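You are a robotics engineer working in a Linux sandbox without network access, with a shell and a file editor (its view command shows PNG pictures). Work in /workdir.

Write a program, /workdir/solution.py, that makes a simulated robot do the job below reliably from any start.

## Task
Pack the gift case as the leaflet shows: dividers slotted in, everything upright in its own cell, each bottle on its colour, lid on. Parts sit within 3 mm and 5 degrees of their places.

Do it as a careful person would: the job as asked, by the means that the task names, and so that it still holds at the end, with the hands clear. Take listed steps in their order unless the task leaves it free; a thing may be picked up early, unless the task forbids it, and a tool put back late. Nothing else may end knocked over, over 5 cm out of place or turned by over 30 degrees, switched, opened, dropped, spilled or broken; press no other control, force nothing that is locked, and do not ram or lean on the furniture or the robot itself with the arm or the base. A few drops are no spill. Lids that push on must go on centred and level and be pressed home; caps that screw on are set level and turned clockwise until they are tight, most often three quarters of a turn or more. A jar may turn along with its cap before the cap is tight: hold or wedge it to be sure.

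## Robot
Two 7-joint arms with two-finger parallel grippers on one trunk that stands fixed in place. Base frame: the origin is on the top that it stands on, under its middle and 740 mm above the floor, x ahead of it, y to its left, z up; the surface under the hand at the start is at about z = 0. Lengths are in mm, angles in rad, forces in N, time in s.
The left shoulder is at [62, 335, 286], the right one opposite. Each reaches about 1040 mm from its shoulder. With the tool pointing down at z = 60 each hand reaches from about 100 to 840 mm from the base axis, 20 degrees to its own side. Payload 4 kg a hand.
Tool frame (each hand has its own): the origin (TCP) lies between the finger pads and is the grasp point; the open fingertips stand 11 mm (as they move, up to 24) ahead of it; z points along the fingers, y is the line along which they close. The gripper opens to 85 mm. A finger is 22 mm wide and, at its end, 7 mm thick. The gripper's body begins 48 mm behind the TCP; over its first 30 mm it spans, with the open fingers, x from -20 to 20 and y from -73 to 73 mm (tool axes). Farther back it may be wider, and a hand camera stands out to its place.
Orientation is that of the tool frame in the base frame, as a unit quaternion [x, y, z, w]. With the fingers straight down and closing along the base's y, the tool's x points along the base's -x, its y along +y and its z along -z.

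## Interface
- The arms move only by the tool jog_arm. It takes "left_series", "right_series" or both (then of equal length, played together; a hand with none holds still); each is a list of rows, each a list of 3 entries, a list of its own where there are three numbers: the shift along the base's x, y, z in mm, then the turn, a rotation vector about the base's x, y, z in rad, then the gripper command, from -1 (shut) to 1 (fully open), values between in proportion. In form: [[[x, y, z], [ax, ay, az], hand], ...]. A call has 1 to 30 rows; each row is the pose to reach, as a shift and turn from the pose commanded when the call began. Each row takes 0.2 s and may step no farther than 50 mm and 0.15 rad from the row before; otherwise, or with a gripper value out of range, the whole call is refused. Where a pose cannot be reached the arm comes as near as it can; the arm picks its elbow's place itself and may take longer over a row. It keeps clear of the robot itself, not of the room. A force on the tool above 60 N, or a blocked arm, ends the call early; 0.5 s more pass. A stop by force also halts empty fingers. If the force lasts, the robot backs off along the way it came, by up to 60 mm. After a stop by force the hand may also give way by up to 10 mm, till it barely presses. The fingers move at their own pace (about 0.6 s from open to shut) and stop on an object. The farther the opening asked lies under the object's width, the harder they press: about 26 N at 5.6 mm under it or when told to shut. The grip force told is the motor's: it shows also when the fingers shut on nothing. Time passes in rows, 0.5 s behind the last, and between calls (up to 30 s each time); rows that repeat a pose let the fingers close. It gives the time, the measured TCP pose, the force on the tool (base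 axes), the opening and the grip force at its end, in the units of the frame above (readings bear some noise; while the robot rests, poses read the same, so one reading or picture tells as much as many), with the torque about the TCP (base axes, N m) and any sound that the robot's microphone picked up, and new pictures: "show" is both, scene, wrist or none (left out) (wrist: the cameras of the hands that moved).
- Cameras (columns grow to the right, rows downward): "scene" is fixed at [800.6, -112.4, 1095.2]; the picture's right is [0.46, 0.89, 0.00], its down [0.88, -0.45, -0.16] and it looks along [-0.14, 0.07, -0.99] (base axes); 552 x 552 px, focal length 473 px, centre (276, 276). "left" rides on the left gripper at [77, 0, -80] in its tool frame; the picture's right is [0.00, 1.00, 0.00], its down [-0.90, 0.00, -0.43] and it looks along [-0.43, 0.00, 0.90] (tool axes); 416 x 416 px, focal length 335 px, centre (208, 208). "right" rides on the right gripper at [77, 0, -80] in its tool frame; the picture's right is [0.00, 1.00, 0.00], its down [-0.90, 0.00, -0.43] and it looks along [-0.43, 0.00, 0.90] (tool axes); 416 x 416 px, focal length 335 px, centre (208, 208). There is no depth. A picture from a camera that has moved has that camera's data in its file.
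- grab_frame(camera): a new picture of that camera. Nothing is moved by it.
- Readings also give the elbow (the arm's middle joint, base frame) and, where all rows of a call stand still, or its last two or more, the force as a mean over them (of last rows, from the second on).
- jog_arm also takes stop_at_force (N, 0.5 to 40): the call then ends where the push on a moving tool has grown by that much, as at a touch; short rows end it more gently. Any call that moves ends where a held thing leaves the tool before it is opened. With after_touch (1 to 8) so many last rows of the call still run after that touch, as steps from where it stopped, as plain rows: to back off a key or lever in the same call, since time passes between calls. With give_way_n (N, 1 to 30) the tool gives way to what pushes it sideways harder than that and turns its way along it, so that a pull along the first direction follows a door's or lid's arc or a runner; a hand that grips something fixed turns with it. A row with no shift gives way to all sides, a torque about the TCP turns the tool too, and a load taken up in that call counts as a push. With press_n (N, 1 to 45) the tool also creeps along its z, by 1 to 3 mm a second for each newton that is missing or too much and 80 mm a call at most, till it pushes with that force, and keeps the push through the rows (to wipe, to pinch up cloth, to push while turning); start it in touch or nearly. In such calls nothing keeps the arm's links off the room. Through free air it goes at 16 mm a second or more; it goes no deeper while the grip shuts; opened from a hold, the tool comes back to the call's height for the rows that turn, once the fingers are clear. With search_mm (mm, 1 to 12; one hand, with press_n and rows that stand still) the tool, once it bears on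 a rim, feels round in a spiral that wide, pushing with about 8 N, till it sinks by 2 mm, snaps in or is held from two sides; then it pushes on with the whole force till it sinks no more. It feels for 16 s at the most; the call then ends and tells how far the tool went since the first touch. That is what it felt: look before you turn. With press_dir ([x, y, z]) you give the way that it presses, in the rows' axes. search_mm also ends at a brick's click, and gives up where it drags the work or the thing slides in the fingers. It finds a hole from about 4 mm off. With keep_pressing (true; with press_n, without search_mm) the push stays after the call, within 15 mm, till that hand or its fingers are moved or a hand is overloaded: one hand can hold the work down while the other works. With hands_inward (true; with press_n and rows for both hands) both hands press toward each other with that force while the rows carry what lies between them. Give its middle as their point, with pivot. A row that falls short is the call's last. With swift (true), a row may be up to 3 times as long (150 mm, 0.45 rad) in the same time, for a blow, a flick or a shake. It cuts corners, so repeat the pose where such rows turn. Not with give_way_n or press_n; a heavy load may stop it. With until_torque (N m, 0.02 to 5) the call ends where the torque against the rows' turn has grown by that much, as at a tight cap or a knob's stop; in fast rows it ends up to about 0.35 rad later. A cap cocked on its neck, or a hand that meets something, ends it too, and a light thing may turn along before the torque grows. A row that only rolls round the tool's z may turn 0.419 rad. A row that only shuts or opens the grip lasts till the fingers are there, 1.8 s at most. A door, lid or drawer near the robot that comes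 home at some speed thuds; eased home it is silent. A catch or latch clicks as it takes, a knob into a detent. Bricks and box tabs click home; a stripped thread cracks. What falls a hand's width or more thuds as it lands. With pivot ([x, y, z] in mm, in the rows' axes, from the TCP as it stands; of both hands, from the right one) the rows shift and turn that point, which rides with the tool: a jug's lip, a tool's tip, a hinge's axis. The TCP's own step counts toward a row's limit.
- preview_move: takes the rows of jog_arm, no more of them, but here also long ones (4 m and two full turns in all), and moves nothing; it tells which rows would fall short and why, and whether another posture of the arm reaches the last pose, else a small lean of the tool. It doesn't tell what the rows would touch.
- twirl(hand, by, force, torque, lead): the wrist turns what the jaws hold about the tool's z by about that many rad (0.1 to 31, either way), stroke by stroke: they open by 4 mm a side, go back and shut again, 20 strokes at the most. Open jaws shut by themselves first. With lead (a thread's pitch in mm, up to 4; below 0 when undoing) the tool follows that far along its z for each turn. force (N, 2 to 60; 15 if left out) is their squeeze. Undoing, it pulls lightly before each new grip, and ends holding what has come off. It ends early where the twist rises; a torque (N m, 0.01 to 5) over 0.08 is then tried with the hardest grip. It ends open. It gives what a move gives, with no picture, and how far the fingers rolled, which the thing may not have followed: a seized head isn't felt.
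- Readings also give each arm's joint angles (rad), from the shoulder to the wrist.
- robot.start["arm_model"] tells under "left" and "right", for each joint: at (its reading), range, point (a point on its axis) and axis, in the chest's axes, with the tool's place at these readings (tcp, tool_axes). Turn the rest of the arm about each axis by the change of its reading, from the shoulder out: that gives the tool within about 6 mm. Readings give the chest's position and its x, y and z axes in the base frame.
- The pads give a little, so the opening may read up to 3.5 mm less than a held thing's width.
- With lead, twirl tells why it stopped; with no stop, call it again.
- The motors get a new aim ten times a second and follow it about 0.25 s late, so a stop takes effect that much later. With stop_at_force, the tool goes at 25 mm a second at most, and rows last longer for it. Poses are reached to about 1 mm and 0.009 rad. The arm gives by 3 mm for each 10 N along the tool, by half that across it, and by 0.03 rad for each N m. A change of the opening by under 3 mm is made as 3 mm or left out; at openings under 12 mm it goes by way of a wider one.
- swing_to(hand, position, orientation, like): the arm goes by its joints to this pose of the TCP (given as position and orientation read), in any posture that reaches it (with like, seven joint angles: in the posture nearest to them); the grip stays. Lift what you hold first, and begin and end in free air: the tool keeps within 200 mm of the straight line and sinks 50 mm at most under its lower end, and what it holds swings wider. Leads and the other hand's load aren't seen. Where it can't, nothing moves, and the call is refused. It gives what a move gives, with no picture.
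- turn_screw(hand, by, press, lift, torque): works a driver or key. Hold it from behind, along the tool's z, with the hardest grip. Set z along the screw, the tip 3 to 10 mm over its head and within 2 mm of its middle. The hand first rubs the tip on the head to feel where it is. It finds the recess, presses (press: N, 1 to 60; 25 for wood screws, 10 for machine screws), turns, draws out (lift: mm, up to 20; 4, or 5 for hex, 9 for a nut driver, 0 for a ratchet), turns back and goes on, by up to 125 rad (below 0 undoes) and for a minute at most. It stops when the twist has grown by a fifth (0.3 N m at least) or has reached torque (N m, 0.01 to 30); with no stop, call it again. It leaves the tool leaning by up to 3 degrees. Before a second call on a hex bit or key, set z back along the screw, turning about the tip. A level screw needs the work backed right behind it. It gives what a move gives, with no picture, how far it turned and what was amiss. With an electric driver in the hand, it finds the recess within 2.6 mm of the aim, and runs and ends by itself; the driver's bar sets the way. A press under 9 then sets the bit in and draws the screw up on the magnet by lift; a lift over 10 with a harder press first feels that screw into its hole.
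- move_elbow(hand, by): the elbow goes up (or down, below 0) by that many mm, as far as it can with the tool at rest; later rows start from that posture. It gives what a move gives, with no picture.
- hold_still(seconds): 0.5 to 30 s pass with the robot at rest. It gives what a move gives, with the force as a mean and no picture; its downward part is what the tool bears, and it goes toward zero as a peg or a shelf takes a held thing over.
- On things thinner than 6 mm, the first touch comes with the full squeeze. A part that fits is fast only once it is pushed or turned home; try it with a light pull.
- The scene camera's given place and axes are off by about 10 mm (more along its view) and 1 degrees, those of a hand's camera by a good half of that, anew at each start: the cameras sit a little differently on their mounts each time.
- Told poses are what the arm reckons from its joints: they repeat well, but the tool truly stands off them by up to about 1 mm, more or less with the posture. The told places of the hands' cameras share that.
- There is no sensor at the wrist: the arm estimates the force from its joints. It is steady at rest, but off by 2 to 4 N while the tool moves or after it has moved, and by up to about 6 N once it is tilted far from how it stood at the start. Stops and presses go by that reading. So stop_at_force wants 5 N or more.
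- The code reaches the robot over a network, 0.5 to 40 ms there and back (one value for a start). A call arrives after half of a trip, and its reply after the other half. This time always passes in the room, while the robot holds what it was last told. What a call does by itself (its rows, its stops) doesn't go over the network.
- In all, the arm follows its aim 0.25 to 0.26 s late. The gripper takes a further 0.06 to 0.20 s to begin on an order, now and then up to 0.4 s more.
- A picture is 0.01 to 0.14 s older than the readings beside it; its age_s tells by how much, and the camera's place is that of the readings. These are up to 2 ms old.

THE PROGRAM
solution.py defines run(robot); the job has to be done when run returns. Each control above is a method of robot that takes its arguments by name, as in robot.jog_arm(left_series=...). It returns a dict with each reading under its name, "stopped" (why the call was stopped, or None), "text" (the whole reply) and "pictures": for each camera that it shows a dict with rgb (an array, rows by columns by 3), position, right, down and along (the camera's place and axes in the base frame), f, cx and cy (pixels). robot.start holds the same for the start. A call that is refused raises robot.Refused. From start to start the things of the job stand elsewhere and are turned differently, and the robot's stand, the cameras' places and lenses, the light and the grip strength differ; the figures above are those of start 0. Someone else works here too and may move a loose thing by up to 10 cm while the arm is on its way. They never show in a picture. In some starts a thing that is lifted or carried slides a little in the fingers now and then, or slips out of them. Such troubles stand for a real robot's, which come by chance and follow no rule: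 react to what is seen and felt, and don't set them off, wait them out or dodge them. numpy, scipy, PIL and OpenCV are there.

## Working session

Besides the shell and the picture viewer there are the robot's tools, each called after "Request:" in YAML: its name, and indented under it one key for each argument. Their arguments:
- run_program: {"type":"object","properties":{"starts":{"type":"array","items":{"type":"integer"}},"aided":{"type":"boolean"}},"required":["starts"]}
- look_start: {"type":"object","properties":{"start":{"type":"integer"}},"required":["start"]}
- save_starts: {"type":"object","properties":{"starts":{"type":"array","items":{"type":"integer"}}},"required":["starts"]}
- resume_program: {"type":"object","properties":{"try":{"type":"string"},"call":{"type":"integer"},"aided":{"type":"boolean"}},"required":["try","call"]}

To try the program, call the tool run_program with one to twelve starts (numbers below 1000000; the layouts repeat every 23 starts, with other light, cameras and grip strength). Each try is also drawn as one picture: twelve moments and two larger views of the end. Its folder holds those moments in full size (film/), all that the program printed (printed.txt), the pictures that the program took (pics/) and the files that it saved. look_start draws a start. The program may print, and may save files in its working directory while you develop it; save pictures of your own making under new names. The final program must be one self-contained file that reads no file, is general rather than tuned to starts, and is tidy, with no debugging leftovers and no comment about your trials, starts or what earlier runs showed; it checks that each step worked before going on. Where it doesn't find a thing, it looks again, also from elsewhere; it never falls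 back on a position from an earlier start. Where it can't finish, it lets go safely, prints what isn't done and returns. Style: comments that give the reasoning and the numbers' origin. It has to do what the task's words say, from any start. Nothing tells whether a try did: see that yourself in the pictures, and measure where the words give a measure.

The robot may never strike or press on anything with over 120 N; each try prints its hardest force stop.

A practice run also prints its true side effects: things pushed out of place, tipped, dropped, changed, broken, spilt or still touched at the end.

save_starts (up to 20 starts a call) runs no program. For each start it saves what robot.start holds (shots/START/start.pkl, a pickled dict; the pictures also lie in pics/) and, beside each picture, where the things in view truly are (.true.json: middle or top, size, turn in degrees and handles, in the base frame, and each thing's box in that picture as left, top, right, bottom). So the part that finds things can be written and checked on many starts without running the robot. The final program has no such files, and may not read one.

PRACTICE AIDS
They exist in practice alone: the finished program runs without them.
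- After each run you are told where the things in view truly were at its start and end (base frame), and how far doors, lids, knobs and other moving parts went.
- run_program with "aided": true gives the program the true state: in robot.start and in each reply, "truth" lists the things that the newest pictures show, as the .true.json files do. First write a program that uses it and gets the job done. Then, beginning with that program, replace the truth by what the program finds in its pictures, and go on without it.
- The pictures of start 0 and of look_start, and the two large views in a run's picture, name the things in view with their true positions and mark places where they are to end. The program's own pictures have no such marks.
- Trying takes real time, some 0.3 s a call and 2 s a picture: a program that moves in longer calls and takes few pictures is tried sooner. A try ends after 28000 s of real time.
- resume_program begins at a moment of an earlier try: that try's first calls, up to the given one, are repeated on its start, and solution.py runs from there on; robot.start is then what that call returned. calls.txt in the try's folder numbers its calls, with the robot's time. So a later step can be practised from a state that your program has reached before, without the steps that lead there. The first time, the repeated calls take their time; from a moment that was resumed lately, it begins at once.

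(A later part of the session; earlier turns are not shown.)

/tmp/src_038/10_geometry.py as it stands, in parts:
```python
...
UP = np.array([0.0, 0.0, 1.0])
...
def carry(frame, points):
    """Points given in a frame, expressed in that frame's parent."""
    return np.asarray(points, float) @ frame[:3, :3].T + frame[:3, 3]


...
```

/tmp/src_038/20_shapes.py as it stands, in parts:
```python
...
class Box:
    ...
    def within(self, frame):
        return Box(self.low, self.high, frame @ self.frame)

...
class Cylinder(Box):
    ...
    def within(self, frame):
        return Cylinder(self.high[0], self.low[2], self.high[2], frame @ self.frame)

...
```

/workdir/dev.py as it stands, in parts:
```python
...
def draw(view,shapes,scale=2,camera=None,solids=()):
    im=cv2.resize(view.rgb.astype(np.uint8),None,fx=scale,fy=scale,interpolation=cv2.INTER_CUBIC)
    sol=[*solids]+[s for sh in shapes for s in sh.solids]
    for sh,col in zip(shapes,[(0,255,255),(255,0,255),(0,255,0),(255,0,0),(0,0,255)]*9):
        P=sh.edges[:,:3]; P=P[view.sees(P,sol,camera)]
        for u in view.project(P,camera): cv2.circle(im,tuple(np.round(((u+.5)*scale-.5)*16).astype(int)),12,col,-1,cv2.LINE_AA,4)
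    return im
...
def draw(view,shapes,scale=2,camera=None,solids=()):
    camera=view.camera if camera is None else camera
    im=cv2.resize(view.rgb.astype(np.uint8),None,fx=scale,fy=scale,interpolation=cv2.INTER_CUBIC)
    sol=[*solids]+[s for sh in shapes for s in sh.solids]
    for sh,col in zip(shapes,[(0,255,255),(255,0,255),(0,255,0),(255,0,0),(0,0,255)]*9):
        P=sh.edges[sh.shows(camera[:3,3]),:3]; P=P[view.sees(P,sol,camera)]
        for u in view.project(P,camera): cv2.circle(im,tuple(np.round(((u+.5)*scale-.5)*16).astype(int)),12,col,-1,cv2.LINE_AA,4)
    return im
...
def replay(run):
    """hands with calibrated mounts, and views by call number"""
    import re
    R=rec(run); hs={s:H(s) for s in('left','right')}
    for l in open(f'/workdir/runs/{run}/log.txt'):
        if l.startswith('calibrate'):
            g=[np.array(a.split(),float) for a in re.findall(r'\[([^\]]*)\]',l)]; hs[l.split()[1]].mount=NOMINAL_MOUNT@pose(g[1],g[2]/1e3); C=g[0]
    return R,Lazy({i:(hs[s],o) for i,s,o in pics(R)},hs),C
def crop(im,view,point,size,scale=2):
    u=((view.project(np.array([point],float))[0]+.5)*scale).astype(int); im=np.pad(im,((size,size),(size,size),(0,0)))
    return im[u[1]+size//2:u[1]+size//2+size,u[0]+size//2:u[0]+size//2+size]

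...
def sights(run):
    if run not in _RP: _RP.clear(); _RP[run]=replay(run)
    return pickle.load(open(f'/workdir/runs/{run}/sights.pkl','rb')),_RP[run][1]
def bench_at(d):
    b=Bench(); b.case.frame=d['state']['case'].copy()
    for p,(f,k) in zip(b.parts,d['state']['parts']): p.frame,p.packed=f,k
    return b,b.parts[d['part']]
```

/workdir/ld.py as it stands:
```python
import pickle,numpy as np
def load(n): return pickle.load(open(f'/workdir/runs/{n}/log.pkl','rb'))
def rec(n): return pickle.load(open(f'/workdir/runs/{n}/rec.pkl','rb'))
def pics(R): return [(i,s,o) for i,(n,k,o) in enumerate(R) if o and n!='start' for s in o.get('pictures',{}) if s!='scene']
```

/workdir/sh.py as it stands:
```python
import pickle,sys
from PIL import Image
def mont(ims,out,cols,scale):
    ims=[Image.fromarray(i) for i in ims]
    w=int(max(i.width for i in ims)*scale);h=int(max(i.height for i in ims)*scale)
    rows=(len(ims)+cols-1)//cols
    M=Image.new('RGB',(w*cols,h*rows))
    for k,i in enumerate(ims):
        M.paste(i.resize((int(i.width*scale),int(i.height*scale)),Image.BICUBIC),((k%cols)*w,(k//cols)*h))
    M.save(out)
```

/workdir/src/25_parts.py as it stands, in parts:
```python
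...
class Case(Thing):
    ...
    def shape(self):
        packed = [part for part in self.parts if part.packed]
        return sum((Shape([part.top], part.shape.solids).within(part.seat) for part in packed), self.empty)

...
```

```bash
cd /workdir && cat src/25_parts* src/30_vision*
```

```text
# ------------------------------------------------------------------------------------------
# The parts. Sizes in mm are measured on the parts themselves. Each part's frame lies in the
# middle of its foot, with x along its length and z up.
# ------------------------------------------------------------------------------------------

MAT = 8.0       # the top of the mat that everything stands on
FLOOR = 6.0     # the case's floor, above its foot
SHOULDER = 28.0  # the step that the lid comes to rest on
RIM = 50.0
PITCH = 45.0    # from cell to cell
CROSSINGS = PITCH * np.array([-1.5, -0.5, 0.5, 1.5])  # the short dividers' places along the case
DIVIDER_HEIGHT = 56.0
HOLDER = 14.0   # the height of the blocks that the dividers stand between
SIDES = (-1, 1)


def split(half, gaps, clear):
    """The stretches of -half..half that stay `clear` away from each gap."""
    ends = [-half, *[gap + side * clear for gap in gaps for side in SIDES], half]
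    return list(zip(ends[::2], ends[1::2]))


def case_shape(dots):
    """Inner walls 222 x 87 with grooves 3.8 wide, a bevelled rim, a lip of 237 x 102 that takes
    the lid, and a body of 244 x 109."""
    edges = [*dots, rectangle(111, 43.5, FLOOR, 6)]
    solids = [Box((-111, -43.5, 0), (111, 43.5, FLOOR - 0.5))]
    steps = [(10.9, SHOULDER), (7.3, RIM - 9), (5.2, RIM - 0.5)]  # the wall's thickness up to each height
    walls = [(0, *steps[0]), (0, *steps[1]), (0, 5.2, RIM - 3), (1.1, *steps[2])]
    for side in SIDES:
        for offset in (-1.9, 1.9):
            feet = [(x + offset, side * 43.5) for x in CROSSINGS] + [(side * 111, offset)]
            edges += [line((*foot, FLOOR + 3), (*foot, RIM - 6), 4) for foot in feet]
        for inner, outer, top in walls:
            solids += [Box((-111 - outer, side * (43.5 + inner), 0), (111 + outer, side * (43.5 + outer), top)),
                       Box((side * (111 + inner), -43.5 - outer, 0), (side * (111 + outer), 43.5 + outer, top))]
    return Shape(edges, solids, [rectangle(111 + out, 43.5 + out, z, 4) for out, z in [(10.9, 0), *steps]])


def divider_shape(half, slots, slots_up):
    """A board 3 thick. Its slots are 3.8 wide and reach half way; on their side all corners
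    are tapered over 6 mm, which the edges leave out."""
    top = DIVIDER_HEIGHT
    slotted, plain, inward = (top, 0, -1) if slots_up else (0, top, 1)
    edges = []
    for y in (-1.5, 1.5):
        edges.append(line((-half, y, plain), (half, y, plain)))
        edges += [line((a, y, slotted), (b, y, slotted)) for a, b in split(half - 3, slots, 5)]
        edges += [line((side * half, y, plain), (side * half, y, slotted + 6 * inward), 2) for side in SIDES]
        edges += [line((x + side * 1.9, y, top / 2), (x + side * 1.9, y, slotted + 6 * inward))
                  for x in slots for side in SIDES]
    edges += [line((side * half, -1, plain), (side * half, 1, plain)) for side in SIDES]
    return Shape(edges, [Box((-half, -1.5, 0), (half, 1.5, top))])


def lid_shape():
    """A box of 244 x 109 x 78, with a handle of 70 x 14 x 18 whose edges are rounded."""
    corners = [line((a * 122, b * 54.5, 0), (a * 122, b * 54.5, 78)) for a in SIDES for b in SIDES]
    return Shape([rectangle(122, 54.5, 78), rectangle(122, 54.5, 0), *corners],
                 [Box((-122, -54.5, 0), (122, 54.5, 78)), Box((-35, -7, 78), (35, 7, 96))])


class Thing:
    """Something on the mat. `marks` are the level edges that it is searched by, and `half` is
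    half the size of its footprint."""

    proof = 0.55    # the share of its edges that must be found for it to count as seen
    ground = MAT    # the height that it stands at
    frame = None    # where it was last seen
    fallen = False  # whether it then lay or leaned

    @property
    def footprint(self):
        return self.frame, self.half


class Case(Thing):
    """The case with what is packed in it. Bottles hide its dots, but the dividers' tops stay in sight."""

    name, half = "case", np.array([122, 54.5])
    proof = 0.65  # in its grain, even a wrong pose finds half of the edges

    def __init__(self, parts):
        self.parts = parts
        self.dots = {part: circle(*place_of(part.seat), 15.7)
                     for part in parts if isinstance(part, (Bottle, Tube))}
        self.empty = case_shape(self.dots.values())

    @property
    def shape(self):
        packed = [part for part in self.parts if part.packed]
        return sum((Shape([part.top], part.shape.solids).within(part.seat) for part in packed), self.empty)

    @property
    def marks(self):
        dots = [dot for part, dot in self.dots.items() if not part.packed]
        tops = [moved(part.seat, part.top) for part in self.parts if part.packed]
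        return np.vstack([rectangle(114, 46.5, RIM, 2), *dots, *tops])


class Part(Thing):
    """A thing to pack. Heights of its foot count from its seat, which is a pose in the case."""

    depth = 16     # from its top down to the fingertips
    release = 0    # the height that it is lowered to before the fingers let go
    push = 10      # N; well above the 2 to 4 N by which the force reading errs
    aim = 0.6      # how closely it is lined up: a cell leaves a bottle 1.5 mm a side
    pinch = 85     # how far under its width the fingers are first sent in order to hold it
    firm = 12      # N; the least grip that it is lifted with
    swing = 0.04   # how far it is apt to pivot between the fingers
    proof_in_seat = 0.5
    top = np.zeros((0, 6))  # the edges that it adds to the case's
    home = None    # a divider's pose in its holder
    packed = False

    def __init__(self, name, shape, marks, half, seat):
        self.name, self.shape, self.fallen_shape, self.seat = name, shape, shape, seat
        self.marks, self.half = np.vstack(marks), np.array(half, float)

    @property
    def grip(self):
        """Where the TCP is when it is held from above."""
        return (self.height - self.depth + fingertip(self.width)) * UP

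    def facing(self, frame, yaw):
        """The same pose or its half turn, whichever has its x axis nearer to a yaw."""
        return frame @ upright(0, 0, 0, np.pi * np.round((yaw - yaw_of(frame)) / np.pi))


class Divider(Part):
    height, width, opening = DIVIDER_HEIGHT, 3, 14  # the lid may stand just 25 mm from a divider
    aim = 0.35                                      # the grooves leave it 0.5 mm at each end
    entry, entered = RIM - FLOOR, RIM - FLOOR - 6   # it first meets the case; it is in the grooves

    def __init__(self, name, half, slots, slots_up, blocks, seat):
        marks = [line((-half, y, self.height), (half, y, self.height), 2) for y in (-1.5, 1.5)]
        # Crosswise marks beyond the ends count against an edge that runs on.
        marks += [line((side * x, -2, self.height), (side * x, 2, self.height), 1.5)
                  for side in SIDES for x in np.arange(half, half + 12, 3)]
        super().__init__(name, divider_shape(half, slots, slots_up), marks, (half, 1.5), seat)
        self.top = self.shape.edges[self.shape.edges[:, 2] == self.height]
        self.holder = [Box((side * blocks - 6, -8, 0), (side * blocks + 6, 8, HOLDER)) for side in SIDES]


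class LongDivider(Divider):
    def __init__(self):
        super().__init__("long divider", 113.5, CROSSINGS, True, 75, upright(0, 0, FLOOR))


class ShortDivider(Divider):
    """It is held right over the crossing, so the fingertips must stop above the long divider.
    From there it slides down its grooves."""

    entry, release = DIVIDER_HEIGHT, Part.depth + 1

    def __init__(self, number, x):
        super().__init__(f"short divider {number}", 46, [0], False, 25, upright(x, 0, FLOOR, np.pi / 2))


class Item(Part):
    """A bottle, the tube or the measure, as a `stack` of cylinders (radius, bottom, top). All three
    end in a top of 28 mm. Lying down, their axis is `prone` above the mat, and they are taken at one
    of the `holds` along it, where they are `girth` wide."""

    width, opening = 28, 40
    entry, entered = DIVIDER_HEIGHT, RIM - FLOOR - 6
    swing = 0.008  # it hangs plumb under the grip
    pinch = 2.5    # so that the fingers do not snap at its top and upset it, should it slip
    rims = [(13.7, 0.5)]  # the top's edges as (radius, depth): here the middle of a 1 mm chamfer
    cones = []            # flanks besides those of the stack

    def __init__(self, name, column, row, colours):
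        self.height, self.colours, radius = self.stack[-1][2] + 1, colours, self.stack[0][0]
        top = [circle(0, 0, self.height - depth, r) for r, depth in self.rims]
        outline = [circle(0, 0, z, r, 48) for r, low, high in self.stack
                   for z in np.linspace(low, high, round((high - low) / 3) + 1)]
        solids = [*[Cylinder(r - 0.1, low, high) for r, low, high in self.stack], Cylinder(10, 0, self.height - 1)]
        super().__init__(name, Shape(top, solids, outline), [circle(0, 0, self.height, 14, 64)], (radius, radius),
                         upright(column * PITCH, row * PITCH / 2, FLOOR))
        flanks = [((r, low), (r, high)) for r, low, high in self.stack if high - low > 3] + self.cones
        self.fallen_shape = Turned([top[-1], circle(0, 0, 0, radius - 1)], flanks, solids)
        # Its pose when it lies along x with its middle over the origin, and its outline from above.
        self.lying = pose((-self.height / 2, 0, self.prone), (0, np.pi / 2, 0))
        marks = [line((0, side * r0, z0), (0, side * r1, z1), 2)
                 for (r0, z0), (r1, z1) in flanks for side in SIDES]
        marks += [line((0, -12, z), (0, 12, z), 2) for z in (0, self.height)]
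        marks += [line((0, side * radius - 1, z), (0, side * radius + 1, z))  # as for the dividers
                  for side in SIDES for beyond in range(6, 30, 4) for z in (-beyond, self.height + beyond)]
        self.lying_marks = moved(self.lying, np.vstack(marks)).round(3)

    @property
    def footprint(self):
        if self.fallen:
            return self.frame @ inverse(self.lying), np.array([self.height / 2, self.half[0]])
        return super().footprint

    def facing(self, frame, yaw):
        return upright(*place_of(frame), yaw)


class Bottle(Item):
    stack, prone, girth, holds = [(19.5, 4, 62), (14, 77, 93)], 19.5, 39, (42, 30, 18)


class Tube(Item):
    stack, prone, girth, holds = [(16.6, 1, 67), (14, 72, 89)], 17, 33.5, (42, 30, 18)
    firm = 5  # it is light, and a hard grip would crush its card and cork


class Measure(Item):
    """Two cones that meet in a waist; the fingers' edges bear on both."""

    stack, prone, girth, holds = [(18, 0, 1), (14.5, 69, 85)], 16, 21, (41,)
    rims, cones = [(11.5, 0.3), (14.5, 0.3)], [((18, 1), (8, 40)), ((8, 40), (14, 70))]


class Lid(Part):
    height, width, opening = 96, 14, 36
    entry, entered = RIM - SHOULDER, RIM - SHOULDER - 6
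    proof_in_seat = 0.7      # the open case alone bears out half of its edges
    release, push = -10, 20  # it is pressed home; the arm gives by 6 mm under that force

    def __init__(self):
        super().__init__("lid", lid_shape(), [rectangle(122, 54.5, 78), rectangle(35, 7, 94, 1)], (122, 54.5),
                         upright(0, 0, SHOULDER))


def leaflet():
    """The parts in the leaflet's order. Row 1 is the one with the black dot. The colours are
    those of an item's side and of its top in an evenly exposed picture."""
    parts = [LongDivider()] + [ShortDivider(k + 1, x) for k, x in enumerate(CROSSINGS)]
    parts += [Measure("measure", 0, -1, [(86, 88, 90), (200, 200, 200)]),
              Tube("recipe tube", 0, 1, [(30, 30, 30), (210, 175, 130)])]
    parts += [Bottle(name + " bottle", column, row, colours)
              for name, column, row, *colours in (
                  ("green", 2, 1, (48, 78, 51), (100, 180, 120)),
                  ("yellow", 1, 1, (131, 118, 40), (250, 245, 115)),
                  ("orange", -1, 1, (160, 93, 46), (250, 165, 85)),
                  ("red", -2, 1, (106, 44, 46), (220, 92, 100)),
                  ("blue", 2, -1, (79, 91, 140), (135, 162, 245)),
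                  ("purple", 1, -1, (73, 44, 71), (145, 90, 155)),
                  ("brown", -1, -1, (81, 57, 45), (168, 112, 90)),
                  ("cream", -2, -1, (134, 123, 106), (252, 248, 228)))]
    return parts + [Lid()]

# ------------------------------------------------------------------------------------------
# Vision: things are first searched for in top-down maps, then fitted edge by edge
# ------------------------------------------------------------------------------------------

# A hand camera's place in its tool frame as the robot's data sheet gives it (columns: the
# picture's right, its down, its line of sight). The true mount is calibrated at run time.
NOMINAL_MOUNT = pose((77, 0, -80), [[0, -0.9022, -0.4314], [1, 0, 0], [0, -0.4314, 0.9022]])


def fingers(opening):
    """The fingers in the tool frame, with 2 mm to spare for the doubt about the mount."""
    tip = fingertip(opening) + 2
    inner = max(opening / 2 - 2, 0)
    return [box for side in (-1, 1) for box in (
        Box((-13, side * inner, -20), (13, side * (opening / 2 + 15), tip)),
        Box((-22, side * inner, -80), (22, side * (opening / 2 + 45), tip - 38)))]


def fingertip(opening):
    """How far the tips stand ahead of the TCP: 24 mm when shut, 11 mm when fully open."""
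    return 24 - 13 * (opening / 85) ** 2


class View:
    """A hand camera's picture together with the pose that it was taken from."""

    def __init__(self, hand, reply):
        picture = reply["pictures"][hand.side]
        # The camera's axes are told with more digits than the tool's quaternion.
        axes = np.array([picture["right"], picture["down"], picture["along"]]).T
        self.tool = pose(reply[hand.side + "_position"] + hand.offset,
                         Rotation.from_matrix(axes @ NOMINAL_MOUNT[:3, :3].T).as_matrix())
        self.hand = hand
        self.rgb = np.asarray(picture["rgb"], np.float32)
        # Exposure differs between cameras, so edges are judged at a common brightness.
        gain = np.clip(128 / (self.rgb.mean() + 1), 0.7, 3.0)
        self.smooth = cv2.GaussianBlur(self.rgb * np.float32(gain), (0, 0), 0.7)
        self.focal = picture["f"]
        self.centre = np.array([picture["cx"], picture["cy"]]) - 0.5
        self.fingers = [box.within(self.tool) for box in fingers(reply[hand.side + "_width"])]

    @property
    def camera(self):
        return self.tool @ self.hand.mount

    def project(self, points, camera=None):
        camera = self.camera if camera is None else camera
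        local = (points - camera[:3, 3]) @ camera[:3, :3]
        return local[..., :2] / np.maximum(local[..., 2:], 1.0) * self.focal + self.centre

    def sees(self, points, solids=(), camera=None):
        camera = self.camera if camera is None else camera
        pixels = self.project(points, camera)
        seen = ((pixels > 3) & (pixels < np.array(self.rgb.shape[1::-1]) - 4)).all(1)
        for solid in [*self.fingers, *solids]:
            if seen.any():
                seen[seen] = ~solid.hides(points[seen], camera[:3, 3])
        return seen

    def colours(self, points, solids=()):
        """The colours at those of the points that are in sight."""
        pixels = np.round(self.project(points[self.sees(points, solids)])).astype(int)
        return self.rgb[pixels[:, 1], pixels[:, 0]]

    def find_edges(self, pixels, normals, reach):
        """For each pixel, the offset along its normal to the best edge within reach (NaN: none)."""
        step = 0.25
        offsets = np.arange(-reach - 1, reach + 1 + step / 2, step)
        profile = 0
        for aside in (-1.2, 0, 1.2):  # three parallel lines average the grain out
            start = pixels + aside * normals[:, ::-1] * (1, -1)
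            grid = (start[:, None] + offsets[:, None] * normals[:, None]).astype(np.float32)
            profile = profile + cv2.remap(self.smooth, grid, None, cv2.INTER_CUBIC,
                                          borderMode=cv2.BORDER_REPLICATE) / 3
        slope = np.linalg.norm(profile[:, 4:] - profile[:, :-4], axis=2)  # per pixel
        offsets = offsets[4:-4]
        before, here, after = slope[:, :-4], slope[:, 2:-2], slope[:, 4:]
        peak = (here >= slope[:, 1:-3]) & (here >= slope[:, 3:-1]) & (here > 5)  # grain stays under 5
        merit = peak * here / (here + 15) * np.exp(-0.7 * (offsets / reach) ** 2)
        rows, best = np.arange(len(pixels)), merit.argmax(1)
        a, b, c = before[rows, best], here[rows, best], after[rows, best]
        fine = np.clip(step * (c - a) / np.maximum(2 * b - a - c, 1e-6), -step, step)
        return np.where(peak[rows, best], offsets[best] + fine, np.nan)


class Fit:
    """Fits parameters so that shapes' edges fall on the edges in pictures.

    `stage(x)` lists what is to be matched as (view, camera pose, shape, shape's pose). `doubt`
    is the standard deviation of each parameter about its start value. The search along each
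    edge's normal narrows through `reaches` (pixels), and stray edges are weighted down.
    """

    def __init__(self, stage, start, doubt, reaches, solids=()):
        start, doubt = np.array(start, float), np.array(doubt, float)
        self.stage, self.x = stage, start.copy()
        for reach in reaches:
            self.match(reach, solids)
            for _ in range(3):
                miss = self.misses(self.x)
                slopes = np.array([self.misses(self.x + 1e-3 * d) - miss for d in np.diag(doubt)]) * 1e3
                # Neighbouring samples err alike, so each counts as no better than 0.6 px.
                weighted = slopes / (1 + (3.5 * miss / reach) ** 2) ** 2 / max(0.6, reach / 3) ** 2
                normal = weighted @ slopes.T + np.eye(len(doubt))
                self.x = self.x - doubt * np.linalg.solve(
                    normal, weighted @ miss + (self.x - start) / doubt)
        self.match(2.0, solids)
        hits = np.split(abs(self.misses(self.x)) < 0.9, np.cumsum([len(m[0]) for m in self.matches])[:-1])
        self.hits = np.array([hit.sum() for hit in hits])

    @classmethod
    def as_it_is(cls, shape, frame, views, solids):
        """Only judges a pose."""
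        return cls(lambda _: [(view, view.camera, shape, frame) for view in views], [], [], (), solids)

    def match(self, reach, solids):
        entries = self.stage(self.x)
        self.matches, self.in_sight = [], np.zeros(len(entries), int)
        for k, (view, camera, shape, frame) in enumerate(entries):
            blocking = [*solids] + [solid.within(where) for other, _, thing, where in entries
                                    if other is view for solid in thing.solids]
            edges = moved(frame, shape.edges)
            pixels = view.project(edges[:, :3], camera)
            along = view.project(edges[:, :3] + edges[:, 3:], camera) - pixels
            # An edge seen almost end on (under 0.25 px a mm) has no usable direction.
            chosen = np.flatnonzero(shape.shows(carry(inverse(frame), camera[:3, 3]))
                                    & (np.linalg.norm(along, axis=1) > 0.25))
            chosen = chosen[view.sees(edges[chosen, :3], blocking, camera)]
            normals = unit(along[chosen, ::-1] * (1, -1))
            offsets = view.find_edges(pixels[chosen], normals, reach) if len(chosen) else np.zeros(0)
            found = ~np.isnan(offsets)
            targets = pixels[chosen] + offsets[:, None] * normals
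            self.matches.append((shape.edges[chosen[found], :3], targets[found], normals[found]))
            self.in_sight[k] = len(chosen)

    def misses(self, x):
        return np.concatenate([
            ((view.project(carry(frame, points), camera) - targets) * normals).sum(1)
            for (view, camera, _, frame), (points, targets, normals) in zip(self.stage(x), self.matches)])

    def support(self, entries=slice(None)):
        """The share of the edges in sight that the pictures bear out; 0 with too few in sight."""
        in_sight = self.in_sight[entries].sum()
        return self.hits[entries].sum() / in_sight if in_sight >= 12 else 0.0

    def least_support(self, entries):
        """The same for the worst of those entries that have a fair number of edges in sight."""
        shares = [hits / count for hits, count in zip(self.hits[entries], self.in_sight[entries]) if count >= 60]
        return min(shares, default=self.support(entries))


class EdgeMaps:
    """Several pictures' edges, laid on level planes over the table and averaged.

    Edges that lie in such a plane fall on each other, while all others smear out. A cell holds
    strength and direction as (cos 2a, sin 2a), so that light-dark and dark-light count alike.
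    Edges are taken at every mm, and then pooled in cells of 2 mm.
    """

    def __init__(self, views, blur, xs=(260, 780), ys=(-600, 680)):
        self.views, self.blur, self.planes = views, blur, {}
        self.fine = np.stack(np.meshgrid(np.arange(*xs, 1.0), np.arange(*ys, 1.0), indexing="ij"), -1)
        self.grid = self.fine[::2, ::2]
        self.free = np.ones(self.grid.shape[:2], bool)

    def plane(self, z):
        if z not in self.planes:
            size = self.fine.shape[:2]
            points = np.dstack([self.fine, np.full(size, z)])
            coarse = points[2::4, 2::4]
            total, count = np.zeros((*size, 2), np.float32), np.zeros(size, np.float32)
            for view in self.views:
                seen = view.sees(coarse.reshape(-1, 3)).reshape(coarse.shape[:2])
                if not seen.any():
                    continue
                seen = cv2.resize(cv2.erode(seen.astype(np.float32), np.ones((2, 2))), size[::-1])
                x, y, width, height = cv2.boundingRect((seen > 0).astype(np.uint8))
                window = np.s_[max(y - 2, 0):y + height + 2, max(x - 2, 0):x + width + 2]
                flat = cv2.remap(view.smooth, view.project(points[window]).astype(np.float32), None,
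                                 cv2.INTER_LINEAR, borderMode=cv2.BORDER_REPLICATE)
                gx, gy = np.gradient(flat, axis=(0, 1))
                doubled = np.dstack([(gx * gx - gy * gy).sum(2), 2 * (gx * gy).sum(2)])
                strength = np.linalg.norm(doubled, axis=2, keepdims=True)
                total[window] += seen[window][..., None] * doubled / (strength + 8.0 ** 2)  # half at 8 levels a mm
                count += seen
            self.planes[z] = cv2.GaussianBlur(total / (count[..., None] + 0.3), (0, 0), self.blur)[::2, ::2]
        return self.planes[z]

    def score(self, edges):
        """How well level edges match, from -1 to 1, if they are shifted to each cell."""
        half = np.ceil(abs(edges[:, :2]).max(0) / 2).astype(int)
        total = 0
        for z in np.unique(edges[:, 2]):
            level = edges[edges[:, 2] == z]
            stencil = np.zeros((*(2 * half + 1), 2), np.float32)
            cells = np.round(level[:, :2] / 2).astype(int) + half
            np.add.at(stencil, tuple(cells.T),
                      np.c_[level[:, 4] ** 2 - level[:, 3] ** 2, -2 * level[:, 3] * level[:, 4]])
            padded = np.pad(self.plane(z), [(half[0],) * 2, (half[1],) * 2, (0, 0)])
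            total = total + cv2.matchTemplate(padded, stencil, cv2.TM_CCORR)
        return total / len(edges)

    def occupy(self, thing):
        """Keeps later searches 12 mm clear of a thing's footprint."""
        frame, half = thing.footprint
        self.free &= (abs((self.grid - place_of(frame)[:2]) @ frame[:2, :2]) > half + 12).any(2)

    def matches(self, edges, yaws, count, apart, ground=MAT):
        """Yields the best matches as (score, pose), best first and `apart` mm from each other."""
        best, best_yaw = np.full(self.free.shape, -1.0), np.zeros(self.free.shape)
        for yaw in yaws:
            score = self.score(moved(upright(0, 0, ground, yaw), edges))
            best_yaw[score > best] = yaw
            best = np.maximum(best, score)
        for _ in range(count):
            best[~self.free] = -1
            cell = np.unravel_index(best.argmax(), best.shape)
            yield best[cell], upright(*self.grid[cell], ground, best_yaw[cell])
            best[np.linalg.norm(self.grid - self.grid[cell], axis=2) < apart] = -1
```

```bash
cd /workdir && awk '/=== pack recipe tube/{f=1} /=== pack green/{f=0} f' runs/040_start144/log.txt | cut -c1-220 | head -120; cat show.py; cat dev.py
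```

```text
=== pack recipe tube
  #241 jog l 658.0 15 [511.3, 333.7, 191.4] F [-1.1, -0.9, -0.5] w 39.9  
  #242 jog l 658.7 1 [511.4, 333.3, 191.5] F [-1.0, -0.9, -0.6] w 39.9 {'show': 'wrist'} 
refit recipe tube 1 [510.66 333.07   8.  ] [-0.2  -0.27  0.62  0.    0.    0.  ] 0.96 [181] 181
  #243 jog l 659.8 2 [510.9, 332.4, 143.3] F [0.2, 0.4, 0.5] w 39.9  
  #244 jog l 660.9 3 [510.2, 333.7, 133.6] F [-0.1, -1.0, 1.2] w 39.9 {'stop_at_force': 6} 
  #245 jog l 661.6 1 [510.3, 333.7, 133.9] F [0.0, -0.9, 1.1] w 39.9 {'show': 'wrist'} 
refit recipe tube 1 [510.5 333.1   8. ] [-0.17  0.02  1.03  0.    0.   -0.  ] 0.9 [181 168] 349
     settle [ 0.49 -0.6   0.  ] [1.22 1.59 0.81]
  #246 jog l 663.9 8 [511.5, 332.1, 103.5] F [-0.5, 1.0, 1.4] w 39.9 {'stop_at_force': 6} 
  #247 jog l 665.6 3 [511.5, 332.4, 103.8] F [-1.0, 0.6, 0.8] w 27.5  
  #248 jog l 666.9 8 [511.6, 333.1, 173.5] F [1.3, -0.3, -1.5] w 25.2  stopped in row 5 (left hand): the held thing left the tool; the commanded pose is now the 
  #249 jog l 668.4 3 [511.6, 333.2, 173.4] F [0.5, -0.3, -1.4] w 39.9  
  #250 jog l 669.7 4 [511.6, 333.0, 204.0] F [-0.3, -0.9, -1.1] w 39.9  
  #251 jog r 671.0 4 [449.2, -430.1, 369.0] F [-0.4, -1.4, -2.2] w 14.1  
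  #252 jog r 671.9 2 [449.7, -429.9, 339.9] F [0.1, -2.1, -0.3] w 14.1  
  #253 jog l 672.8 2 [511.8, 332.3, 230.1] F [-0.7, -0.9, -1.2] w 39.9  
  #254 jog l 674.5 6 [449.8, 431.1, 340.3] F [1.0, -1.4, -1.3] w 39.9  
  #255 jog l 676.4 6 [429.4, 578.4, 322.6] F [-0.1, 0.7, 0.3] w 39.9  
  #256 jog l 677.1 1 [429.5, 578.0, 322.3] F [-0.4, 0.8, 0.5] w 39.9 {'show': 'wrist'} 
  #257 jog l 678.7 5 [429.6, 438.2, 323.8] F [2.8, 1.7, 0.0] w 39.9  
  #258 jog l 679.5 1 [429.6, 438.1, 323.8] F [2.8, 1.7, 0.2] w 39.9 {'show': 'wrist'} 
  #259 jog l 681.0 5 [429.5, 298.8, 323.7] F [-0.5, 2.1, 1.0] w 39.9  
  #260 jog l 681.7 1 [429.4, 298.6, 323.6] F [-0.9, 2.1, 0.9] w 39.9 {'show': 'wrist'} 
  #261 jog l 683.2 5 [428.5, 158.2, 324.2] F [-0.3, 1.1, -0.3] w 39.9  
  #262 jog l 683.9 1 [428.7, 158.9, 324.1] F [-0.2, 1.3, -0.7] w 39.9 {'show': 'wrist'} 
  #263 jog l 685.6 5 [429.8, 18.2, 322.8] F [-0.5, 1.6, 1.3] w 39.9  
  #264 jog l 686.3 1 [429.7, 18.5, 323.0] F [-0.6, 1.7, 1.3] w 39.9 {'show': 'wrist'} 
  #265 jog l 687.8 5 [569.6, 18.3, 322.4] F [-0.4, 1.6, 1.0] w 39.9  
  #266 jog l 688.5 1 [569.2, 18.2, 323.4] F [-0.1, 1.2, 1.0] w 39.9 {'show': 'wrist'} 
  #267 jog l 690.0 5 [569.2, 158.6, 324.3] F [-0.6, 0.9, 0.8] w 39.9  
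  #268 jog l 690.7 1 [569.3, 158.8, 324.0] F [-0.6, 1.2, 0.4] w 39.9 {'show': 'wrist'} 
  #269 jog l 692.2 5 [569.4, 299.3, 323.3] F [0.4, 1.0, 0.7] w 39.9  
  #270 jog l 693.0 1 [569.2, 298.6, 323.2] F [0.1, 1.2, 0.8] w 39.9 {'show': 'wrist'} 
  #271 jog l 695.2 5 [569.8, 437.4, 324.5] F [0.6, 3.3, 0.8] w 39.9  
  #272 jog l 696.7 1 [569.1, 438.4, 323.8] F [0.3, 3.6, 0.8] w 39.9 {'show': 'wrist'} 
  #273 jog l 698.2 5 [569.4, 578.7, 323.1] F [1.4, 0.9, 0.5] w 39.9  
  #274 jog l 698.9 1 [569.5, 578.3, 323.0] F [1.3, 0.7, 0.7] w 39.9 {'show': 'wrist'} 
  #275 jog l 700.9 7 [450.0, 429.8, 340.1] F [0.4, 0.3, 0.5] w 39.9  
  #276 jog r 702.6 6 [432.9, -582.6, 338.7] F [0.4, -1.1, -0.1] w 14.1  
  #277 jog r 703.3 1 [433.1, -582.2, 338.3] F [0.4, -1.0, -0.1] w 14.1 {'show': 'wrist'} 
  #278 jog r 705.0 5 [432.6, -441.7, 338.5] F [-0.7, -2.6, 0.6] w 14.1  
  #279 jog r 705.7 1 [432.7, -442.1, 338.3] F [-0.7, -2.6, 0.5] w 14.1 {'show': 'wrist'} 
  #280 jog r 707.3 5 [432.8, -301.2, 339.1] F [-0.2, -2.3, 1.0] w 14.1  
  #281 jog r 708.0 1 [433.0, -301.7, 339.1] F [-0.3, -2.2, 0.9] w 14.1 {'show': 'wrist'} 
  #282 jog r 709.6 5 [432.9, -162.0, 339.0] F [-0.2, -2.1, -0.1] w 14.1  
  #283 jog r 710.3 1 [432.8, -162.0, 338.8] F [-0.2, -2.4, -0.1] w 14.1 {'show': 'wrist'} 
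  #284 jog r 711.9 5 [432.8, -21.6, 338.1] F [-0.4, -3.3, -0.5] w 14.1  
  #285 jog r 712.6 1 [432.9, -22.1, 338.4] F [-0.4, -3.2, -0.5] w 14.1 {'show': 'wrist'} 
  #286 jog r 714.3 5 [572.9, -22.2, 338.8] F [-1.2, -2.5, -0.1] w 14.1  
  #287 jog r 715.0 1 [572.9, -22.1, 339.2] F [-1.2, -2.5, -0.2] w 14.1 {'show': 'wrist'} 
  #288 jog r 716.7 5 [572.9, -162.4, 338.5] F [0.3, -2.0, -0.4] w 14.1  
  #289 jog r 717.4 1 [572.9, -162.1, 338.3] F [0.2, -2.0, -0.2] w 14.1 {'show': 'wrist'} 
  #290 jog r 719.1 5 [572.8, -302.3, 338.8] F [-0.6, -0.8, -0.5] w 14.1  
  #291 jog r 719.8 1 [572.8, -301.8, 339.1] F [-0.4, -0.8, -0.6] w 14.1 {'show': 'wrist'} 
  #292 jog r 721.5 5 [572.9, -442.8, 338.5] F [-0.9, -1.7, -0.3] w 14.1  
  #293 jog r 722.1 1 [573.2, -442.2, 338.6] F [-1.0, -1.6, -0.4] w 14.1 {'show': 'wrist'} 
  #294 jog r 723.7 5 [572.0, -582.4, 338.9] F [-0.9, -2.2, -0.9] w 14.1  
  #295 jog r 724.4 1 [572.5, -581.9, 338.2] F [-0.9, -2.1, -0.8] w 14.1 {'show': 'wrist'} 
  #296 jog r 726.4 7 [449.4, -430.0, 340.2] F [0.7, -1.1, -0.9] w 14.1  
refit recipe tube 2 [504.49 -80.55  14.  ] [ 0.43 -1.71 -0.49  0.    0.    0.  ] 0.33 [0 0] 1106
refit case 1 [525.03 -81.08   8.  ] [-0.1   0.25  0.78  0.    0.   -0.  ] 0.86 [95  0] 6219
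refit case 1 [525.03 -81.08   8.  ] [0.   0.   0.78 0.   0.   0.  ] 0.86 [95  0] 6219
refit case 2 [525.03 -81.08   8.  ] [-3.   -0.    0.78  0.    0.   -0.  ] 0.86 [95  0] 6219
refit case 2 [525.03 -81.08   8.  ] [ 3.   -0.    0.78  0.    0.    0.  ] 0.86 [95  0] 6219
refit case 2 [525.03 -81.08   8.  ] [-0.   -3.    0.78  0.    0.    0.  ] 0.86 [95  0] 6219
refit case 2 [525.03 -81.08   8.  ] [-0.    3.    0.78  0.    0.   -0.  ] 0.86 [95  0] 6219
refit green bottle 1 [646.66 331.91   8.  ] [-0.27 -0.18 -0.46 -0.   -0.    0.  ] 0.95 [0 0] 483
refit yellow bottle 1 [453.46 259.26   8.  ] [-0.1  -0.12 -0.42 -0.    0.   -0.  ] 0.85 [0 0] 945
refit orange bottle 1 [625.92 -48.19   8.  ] [ 0.16 -0.1  -0.38 -0.   -0.    0.  ] 0.9 [0 0] 1211
refit red bottle 1 [696.48 234.08   8.  ] [-0.43  0.31 -0.42 -0.   -0.   -0.  ] 0.95 [0 0] 472
refit blue bottle 1 [390.78  63.15   8.  ] [-0.14  0.13 -1.16 -0.    0.   -0.  ] 0.87 [0 0] 1374
refit purple bottle 1 [635.34 168.88   8.  ] [-0.31 -0.15 -0.21 -0.    0.   -0.  ] 0.95 [0 0] 886
refit brown bottle 1 [429.88 -31.04   8.  ] [-0.01 -0.04 -0.63 -0.    0.    0.  ] 0.96 [0 0] 1343
refit cream bottle 1 [570.28 214.05   8.  ] [-0.28  0.03  0.05 -0.    0.    0.  ] 0.83 [0 0] 1211
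refit lid 1 [ 449.84 -370.78    8.  ] [ 0.04 -0.31 -0.36  0.    0.    0.  ] 0.87 [337 276] 1388
tops [0.7]
costs [0.14] margin 9
refit recipe tube 1 [510.93 333.23   8.  ] [-1.07 -0.77  0.1  -0.    0.   -0.  ] 0.98 [0 0] 770
=== pack recipe tube
  #297 jog l 758.2 7 [511.8, 333.0, 191.8] F [-0.9, -0.2, 0.4] w 39.9  
  #298 jog l 758.9 1 [511.6, 333.3, 192.2] F [-0.8, -0.1, 0.2] w 39.9 {'show': 'wrist'} 
refit recipe tube 1 [511.12 332.96   8.  ] [ 0.2  -0.27  0.8  -0.    0.    0.  ] 0.97 [181] 181
  #299 jog l 759.9 2 [511.2, 332.6, 144.0] F [1.7, 0.2, 0.2] w 39.9  
  #300 jog l 761.0 3 [510.8, 332.9, 132.5] F [0.1, 0.3, -0.2] w 39.9 {'stop_at_force': 6} 
  #301 jog l 761.7 1 [511.0, 333.2, 133.0] F [0.1, 0.2, -0.1] w 39.9 {'show': 'wrist'} 
refit recipe tube 1 [511.06 332.88   8.  ] [-0.06 -0.08  0.89  0.    0.   -0.  ] 0.88 [181 168] 349
     settle [ 0.36 -0.32  0.  ] [-4.39  0.85  3.61]
  #302 jog l 764.0 8 [511.6, 332.9, 104.2] F [-0.1, -1.3, 0.7] w 39.9 {'stop_at_force': 6} 
  #303 jog l 765.3 3 [511.7, 332.9, 104.1] F [-0.3, -1.1, 0.7] w 27.3  
  #304 jog l 767.4 8 [512.4, 333.2, 221.7] F [-0.1, -0.3, -1.1] w 27.3  
  #305 jog l 770.9 15 [502.4, -81.2, 220.3] F [0.8, 0.1, -0.7] w 27.3  
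  #306 jog l 771.6 1 [502.4, -81.0, 220.5] F [0.6, 0.0, -0.5] w 27.3 {'show': 'wrist'} 
sight 0 sup [0.86 0.83] [760 112] dcase [-0.6   0.18  0.23] -0.5 dpart [ 0.   -0.03  1.15] [ 4. -4.  0.]
   foot [ -0.26  -0.28 111.12] tilt 1 held [-0.03  0.54 95.38]
     settle [-0.28  0.26 -0.12] [0.32 0.55 3.16]
  #307 jog l 779.1 13 [502.4, -81.1, 171.1] F [0.8, -0.7, 0.7] w 27.3 {'stop_at_force': 6} 
     settle [-0.1   0.29  0.28] [-0.44 -1.29  1.31]
  #308 jog l 779.8 1 [502.3, -81.2, 171.5] F [0.7, -0.9, 0.8] w 27.3 {'show': 'wrist'} 
sight 0 sup [0.87 0.72] [661 112] dcase [ 0.02 -0.02  0.57] 0.2 dpart [-0.43  0.23  1.29] [ 3. -0.  0.]
   foot [-0.55 -0.39 62.44] tilt 2 held [ 0.22  0.45 95.06]
  #309 jog l 789.5 25 [502.3, -81.2, 146.8] F [1.0, -0.5, 0.8] w 27.3 {'stop_at_force': 6} 
  #310 jog l 790.2 1 [502.2, -81.2, 147.0] F [0.9, -0.6, 0.8] w 27.3 {'show': 'wrist'} 
sight 0 sup [0.84 0.77] [591 118] dcase [-0.07 -0.08  0.24] -0.3 dpart [0.42 0.37 0.66] [ 2. 40. -0.]
   foot [-2.56 -2.38 38.22] tilt 38 held [ 3.12  0.47 94.78]
   BLOCKED
  #311 jog l 797.5 7 [502.3, -81.1, 175.5] F [0.8, 0.9, -0.7] w 27.3  
  #312 jog l 798.2 1 [501.9, -80.8, 174.4] F [1.0, 1.1, -0.9] w 27.3 {'show': 'wrist'} 
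sight 0 sup [0.88 0.8 ] [659 112] dcase [-0.16  0.13  0.18] 0.2 dpart [ 0.07  0.18 -0.74] [  3. -41.   0.]
   foot [ 0.13  0.45 65.75] tilt 10 held [ 0.39  0.32 94.65]
  #313 jog l 803.2 1 [502.4, -81.0, 170.7] F [0.8, 0.9, 0.9] w 27.3 {'stop_at_force': 6} 
     settle [-0.05  0.07 -0.05] [-6.19 -8.04  3.17]
  #314 jog l 804.3 3 [501.3, -80.4, 171.6] F [0.6, 1.4, 1.0] w 27.3  
     settle [ 0.24  0.   -0.95] [-0.5   0.43 -3.89]
  #315 jog l 805.0 1 [501.2, -80.4, 171.1] F [0.4, 1.3, 0.7] w 27.3 {'show': 'wrist'} 
sight 0 sup [0.91 0.78] [664 112] dcase [ 0.39 -0.07  0.52] 0.3 dpart [-0.1   0.05 -0.13] [ 4. -4.  0.]
   foot [ 0.15  0.84 62.3 ] tilt 4 held [ 0.44  0.27 94.8 ]
  #316 jog l 814.7 25 [501.4, -80.7, 147.1] F [0.2, 1.2, 1.5] w 27.3 {'stop_at_force': 6} 
  #317 jog l 815.4 1 [501.3, -80.7, 147.0] F [0.5, 1.1, 1.7] w 27.3 {'show': 'wrist'} 
sight 0 sup [0.86 0.72] [587 125] dcase [-0.12  0.11  0.41] 0.5 dpart [0.43 0.29 0.33] [ 1. 40. -0.]
from dev import *
run=sys.argv[1]; R,Vw,C=replay(run)
ids=[int(a) for a in sys.argv[2:]]
mont([Vw[i].rgb.astype(np.uint8) for i in ids],'v/a.png',3 if len(ids)!=4 else 2,1.3)
import glob,pickle,time,sys
exec(''.join(open(f).read() for f in sorted(glob.glob('/workdir/src/*.py'))))
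from ld import load
def LOG(*a):
    if VERB: print(*a)
VERB=[1]
from sh import mont
np.set_printoptions(precision=2,suppress=True,linewidth=200)
class H:
    def __init__(s,side): s.side=side; s.mount=NOMINAL_MOUNT.copy(); s.offset=np.zeros(3)
def draw(view,shapes,scale=2,camera=None,solids=()):
    im=cv2.resize(view.rgb.astype(np.uint8),None,fx=scale,fy=scale,interpolation=cv2.INTER_CUBIC)
    sol=[*solids]+[s for sh in shapes for s in sh.solids]
    for sh,col in zip(shapes,[(0,255,255),(255,0,255),(0,255,0),(255,0,0),(0,0,255)]*9):
        P=sh.edges[:,:3]; P=P[view.sees(P,sol,camera)]
        for u in view.project(P,camera): cv2.circle(im,tuple(np.round(((u+.5)*scale-.5)*16).astype(int)),12,col,-1,cv2.LINE_AA,4)
    return im
from ld import rec,pics
NAMES={'measure':'bar measure','recipe tube':'recipe tube','green bottle':'mint','yellow bottle':'lemon','orange bottle':'ginger','red bottle':'cherry','blue bottle':'lavender','purple bottle':'elder','brown bottle':'cinnamon','cream bottle':'vanilla','lid':'lid','long divider':'long'}
def truth(start):
    import json
    T=[]
    for c in ('scene','left','right'): T+=json.load(open(f'/workdir/shots/{start%23}/pics/000_{c}.true.json'))['things']
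    return T
def draw(view,shapes,scale=2,camera=None,solids=()):
    camera=view.camera if camera is None else camera
    im=cv2.resize(view.rgb.astype(np.uint8),None,fx=scale,fy=scale,interpolation=cv2.INTER_CUBIC)
    sol=[*solids]+[s for sh in shapes for s in sh.solids]
    for sh,col in zip(shapes,[(0,255,255),(255,0,255),(0,255,0),(255,0,0),(0,0,255)]*9):
        P=sh.edges[sh.shows(camera[:3,3]),:3]; P=P[view.sees(P,sol,camera)]
        for u in view.project(P,camera): cv2.circle(im,tuple(np.round(((u+.5)*scale-.5)*16).astype(int)),12,col,-1,cv2.LINE_AA,4)
    return im
class Lazy:
    def __init__(s,d,hs): s.d=d; s.hands=hs
    def __getitem__(s,i): return View(*s.d[i])
    def keys(s): return s.d.keys()
def replay(run):
    """hands with calibrated mounts, and views by call number"""
    import re
    R=rec(run); hs={s:H(s) for s in('left','right')}
    for l in open(f'/workdir/runs/{run}/log.txt'):
        if l.startswith('calibrate'):
            g=[np.array(a.split(),float) for a in re.findall(r'\[([^\]]*)\]',l)]; hs[l.split()[1]].mount=NOMINAL_MOUNT@pose(g[1],g[2]/1e3); C=g[0]
    return R,Lazy({i:(hs[s],o) for i,s,o in pics(R)},hs),C
def crop(im,view,point,size,scale=2):
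    u=((view.project(np.array([point],float))[0]+.5)*scale).astype(int); im=np.pad(im,((size,size),(size,size),(0,0)))
    return im[u[1]+size//2:u[1]+size//2+size,u[0]+size//2:u[0]+size//2+size]

_RP={}
def sights(run):
    if run not in _RP: _RP.clear(); _RP[run]=replay(run)
    return pickle.load(open(f'/workdir/runs/{run}/sights.pkl','rb')),_RP[run][1]
def bench_at(d):
    b=Bench(); b.case.frame=d['state']['case'].copy()
    for p,(f,k) in zip(b.parts,d['state']['parts']): p.frame,p.packed=f,k
    return b,b.parts[d['part']]
```

```bash
cd /workdir && (time python cap.py 040_start144) 2>&1 | tail -5; cat > t60.py <<'E'
from dev import *
S,V=sights('040_start144')
tiles=[]
for d in S:
    if d['name']=='recipe tube' and d['views'][0] in (308,310,317):
        b,p=bench_at(d); v=V[d['views'][0]]
        import json
        # the hand offset is unknown to replay(); use the stored tool
        v.tool=d['tool']; 
        raw=cv2.resize(v.rgb.astype(np.uint8),None,fx=3,fy=3,interpolation=cv2.INTER_CUBIC)
        a=draw(v,[p.shape.within(d['res'])],3)
        c=draw(v,[p.shape.within(d['frame'])],3)
        pt=carry(d['frame'],60*UP)
        tiles+=[crop(x,v,pt,450,3) for x in (raw,a,c)]
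mont(tiles,'v/a.png',3,1)
E
python t60.py
```

```text
040_start144 71

real	6m15.786s
user	6m15.629s
sys	0m0.915s
```

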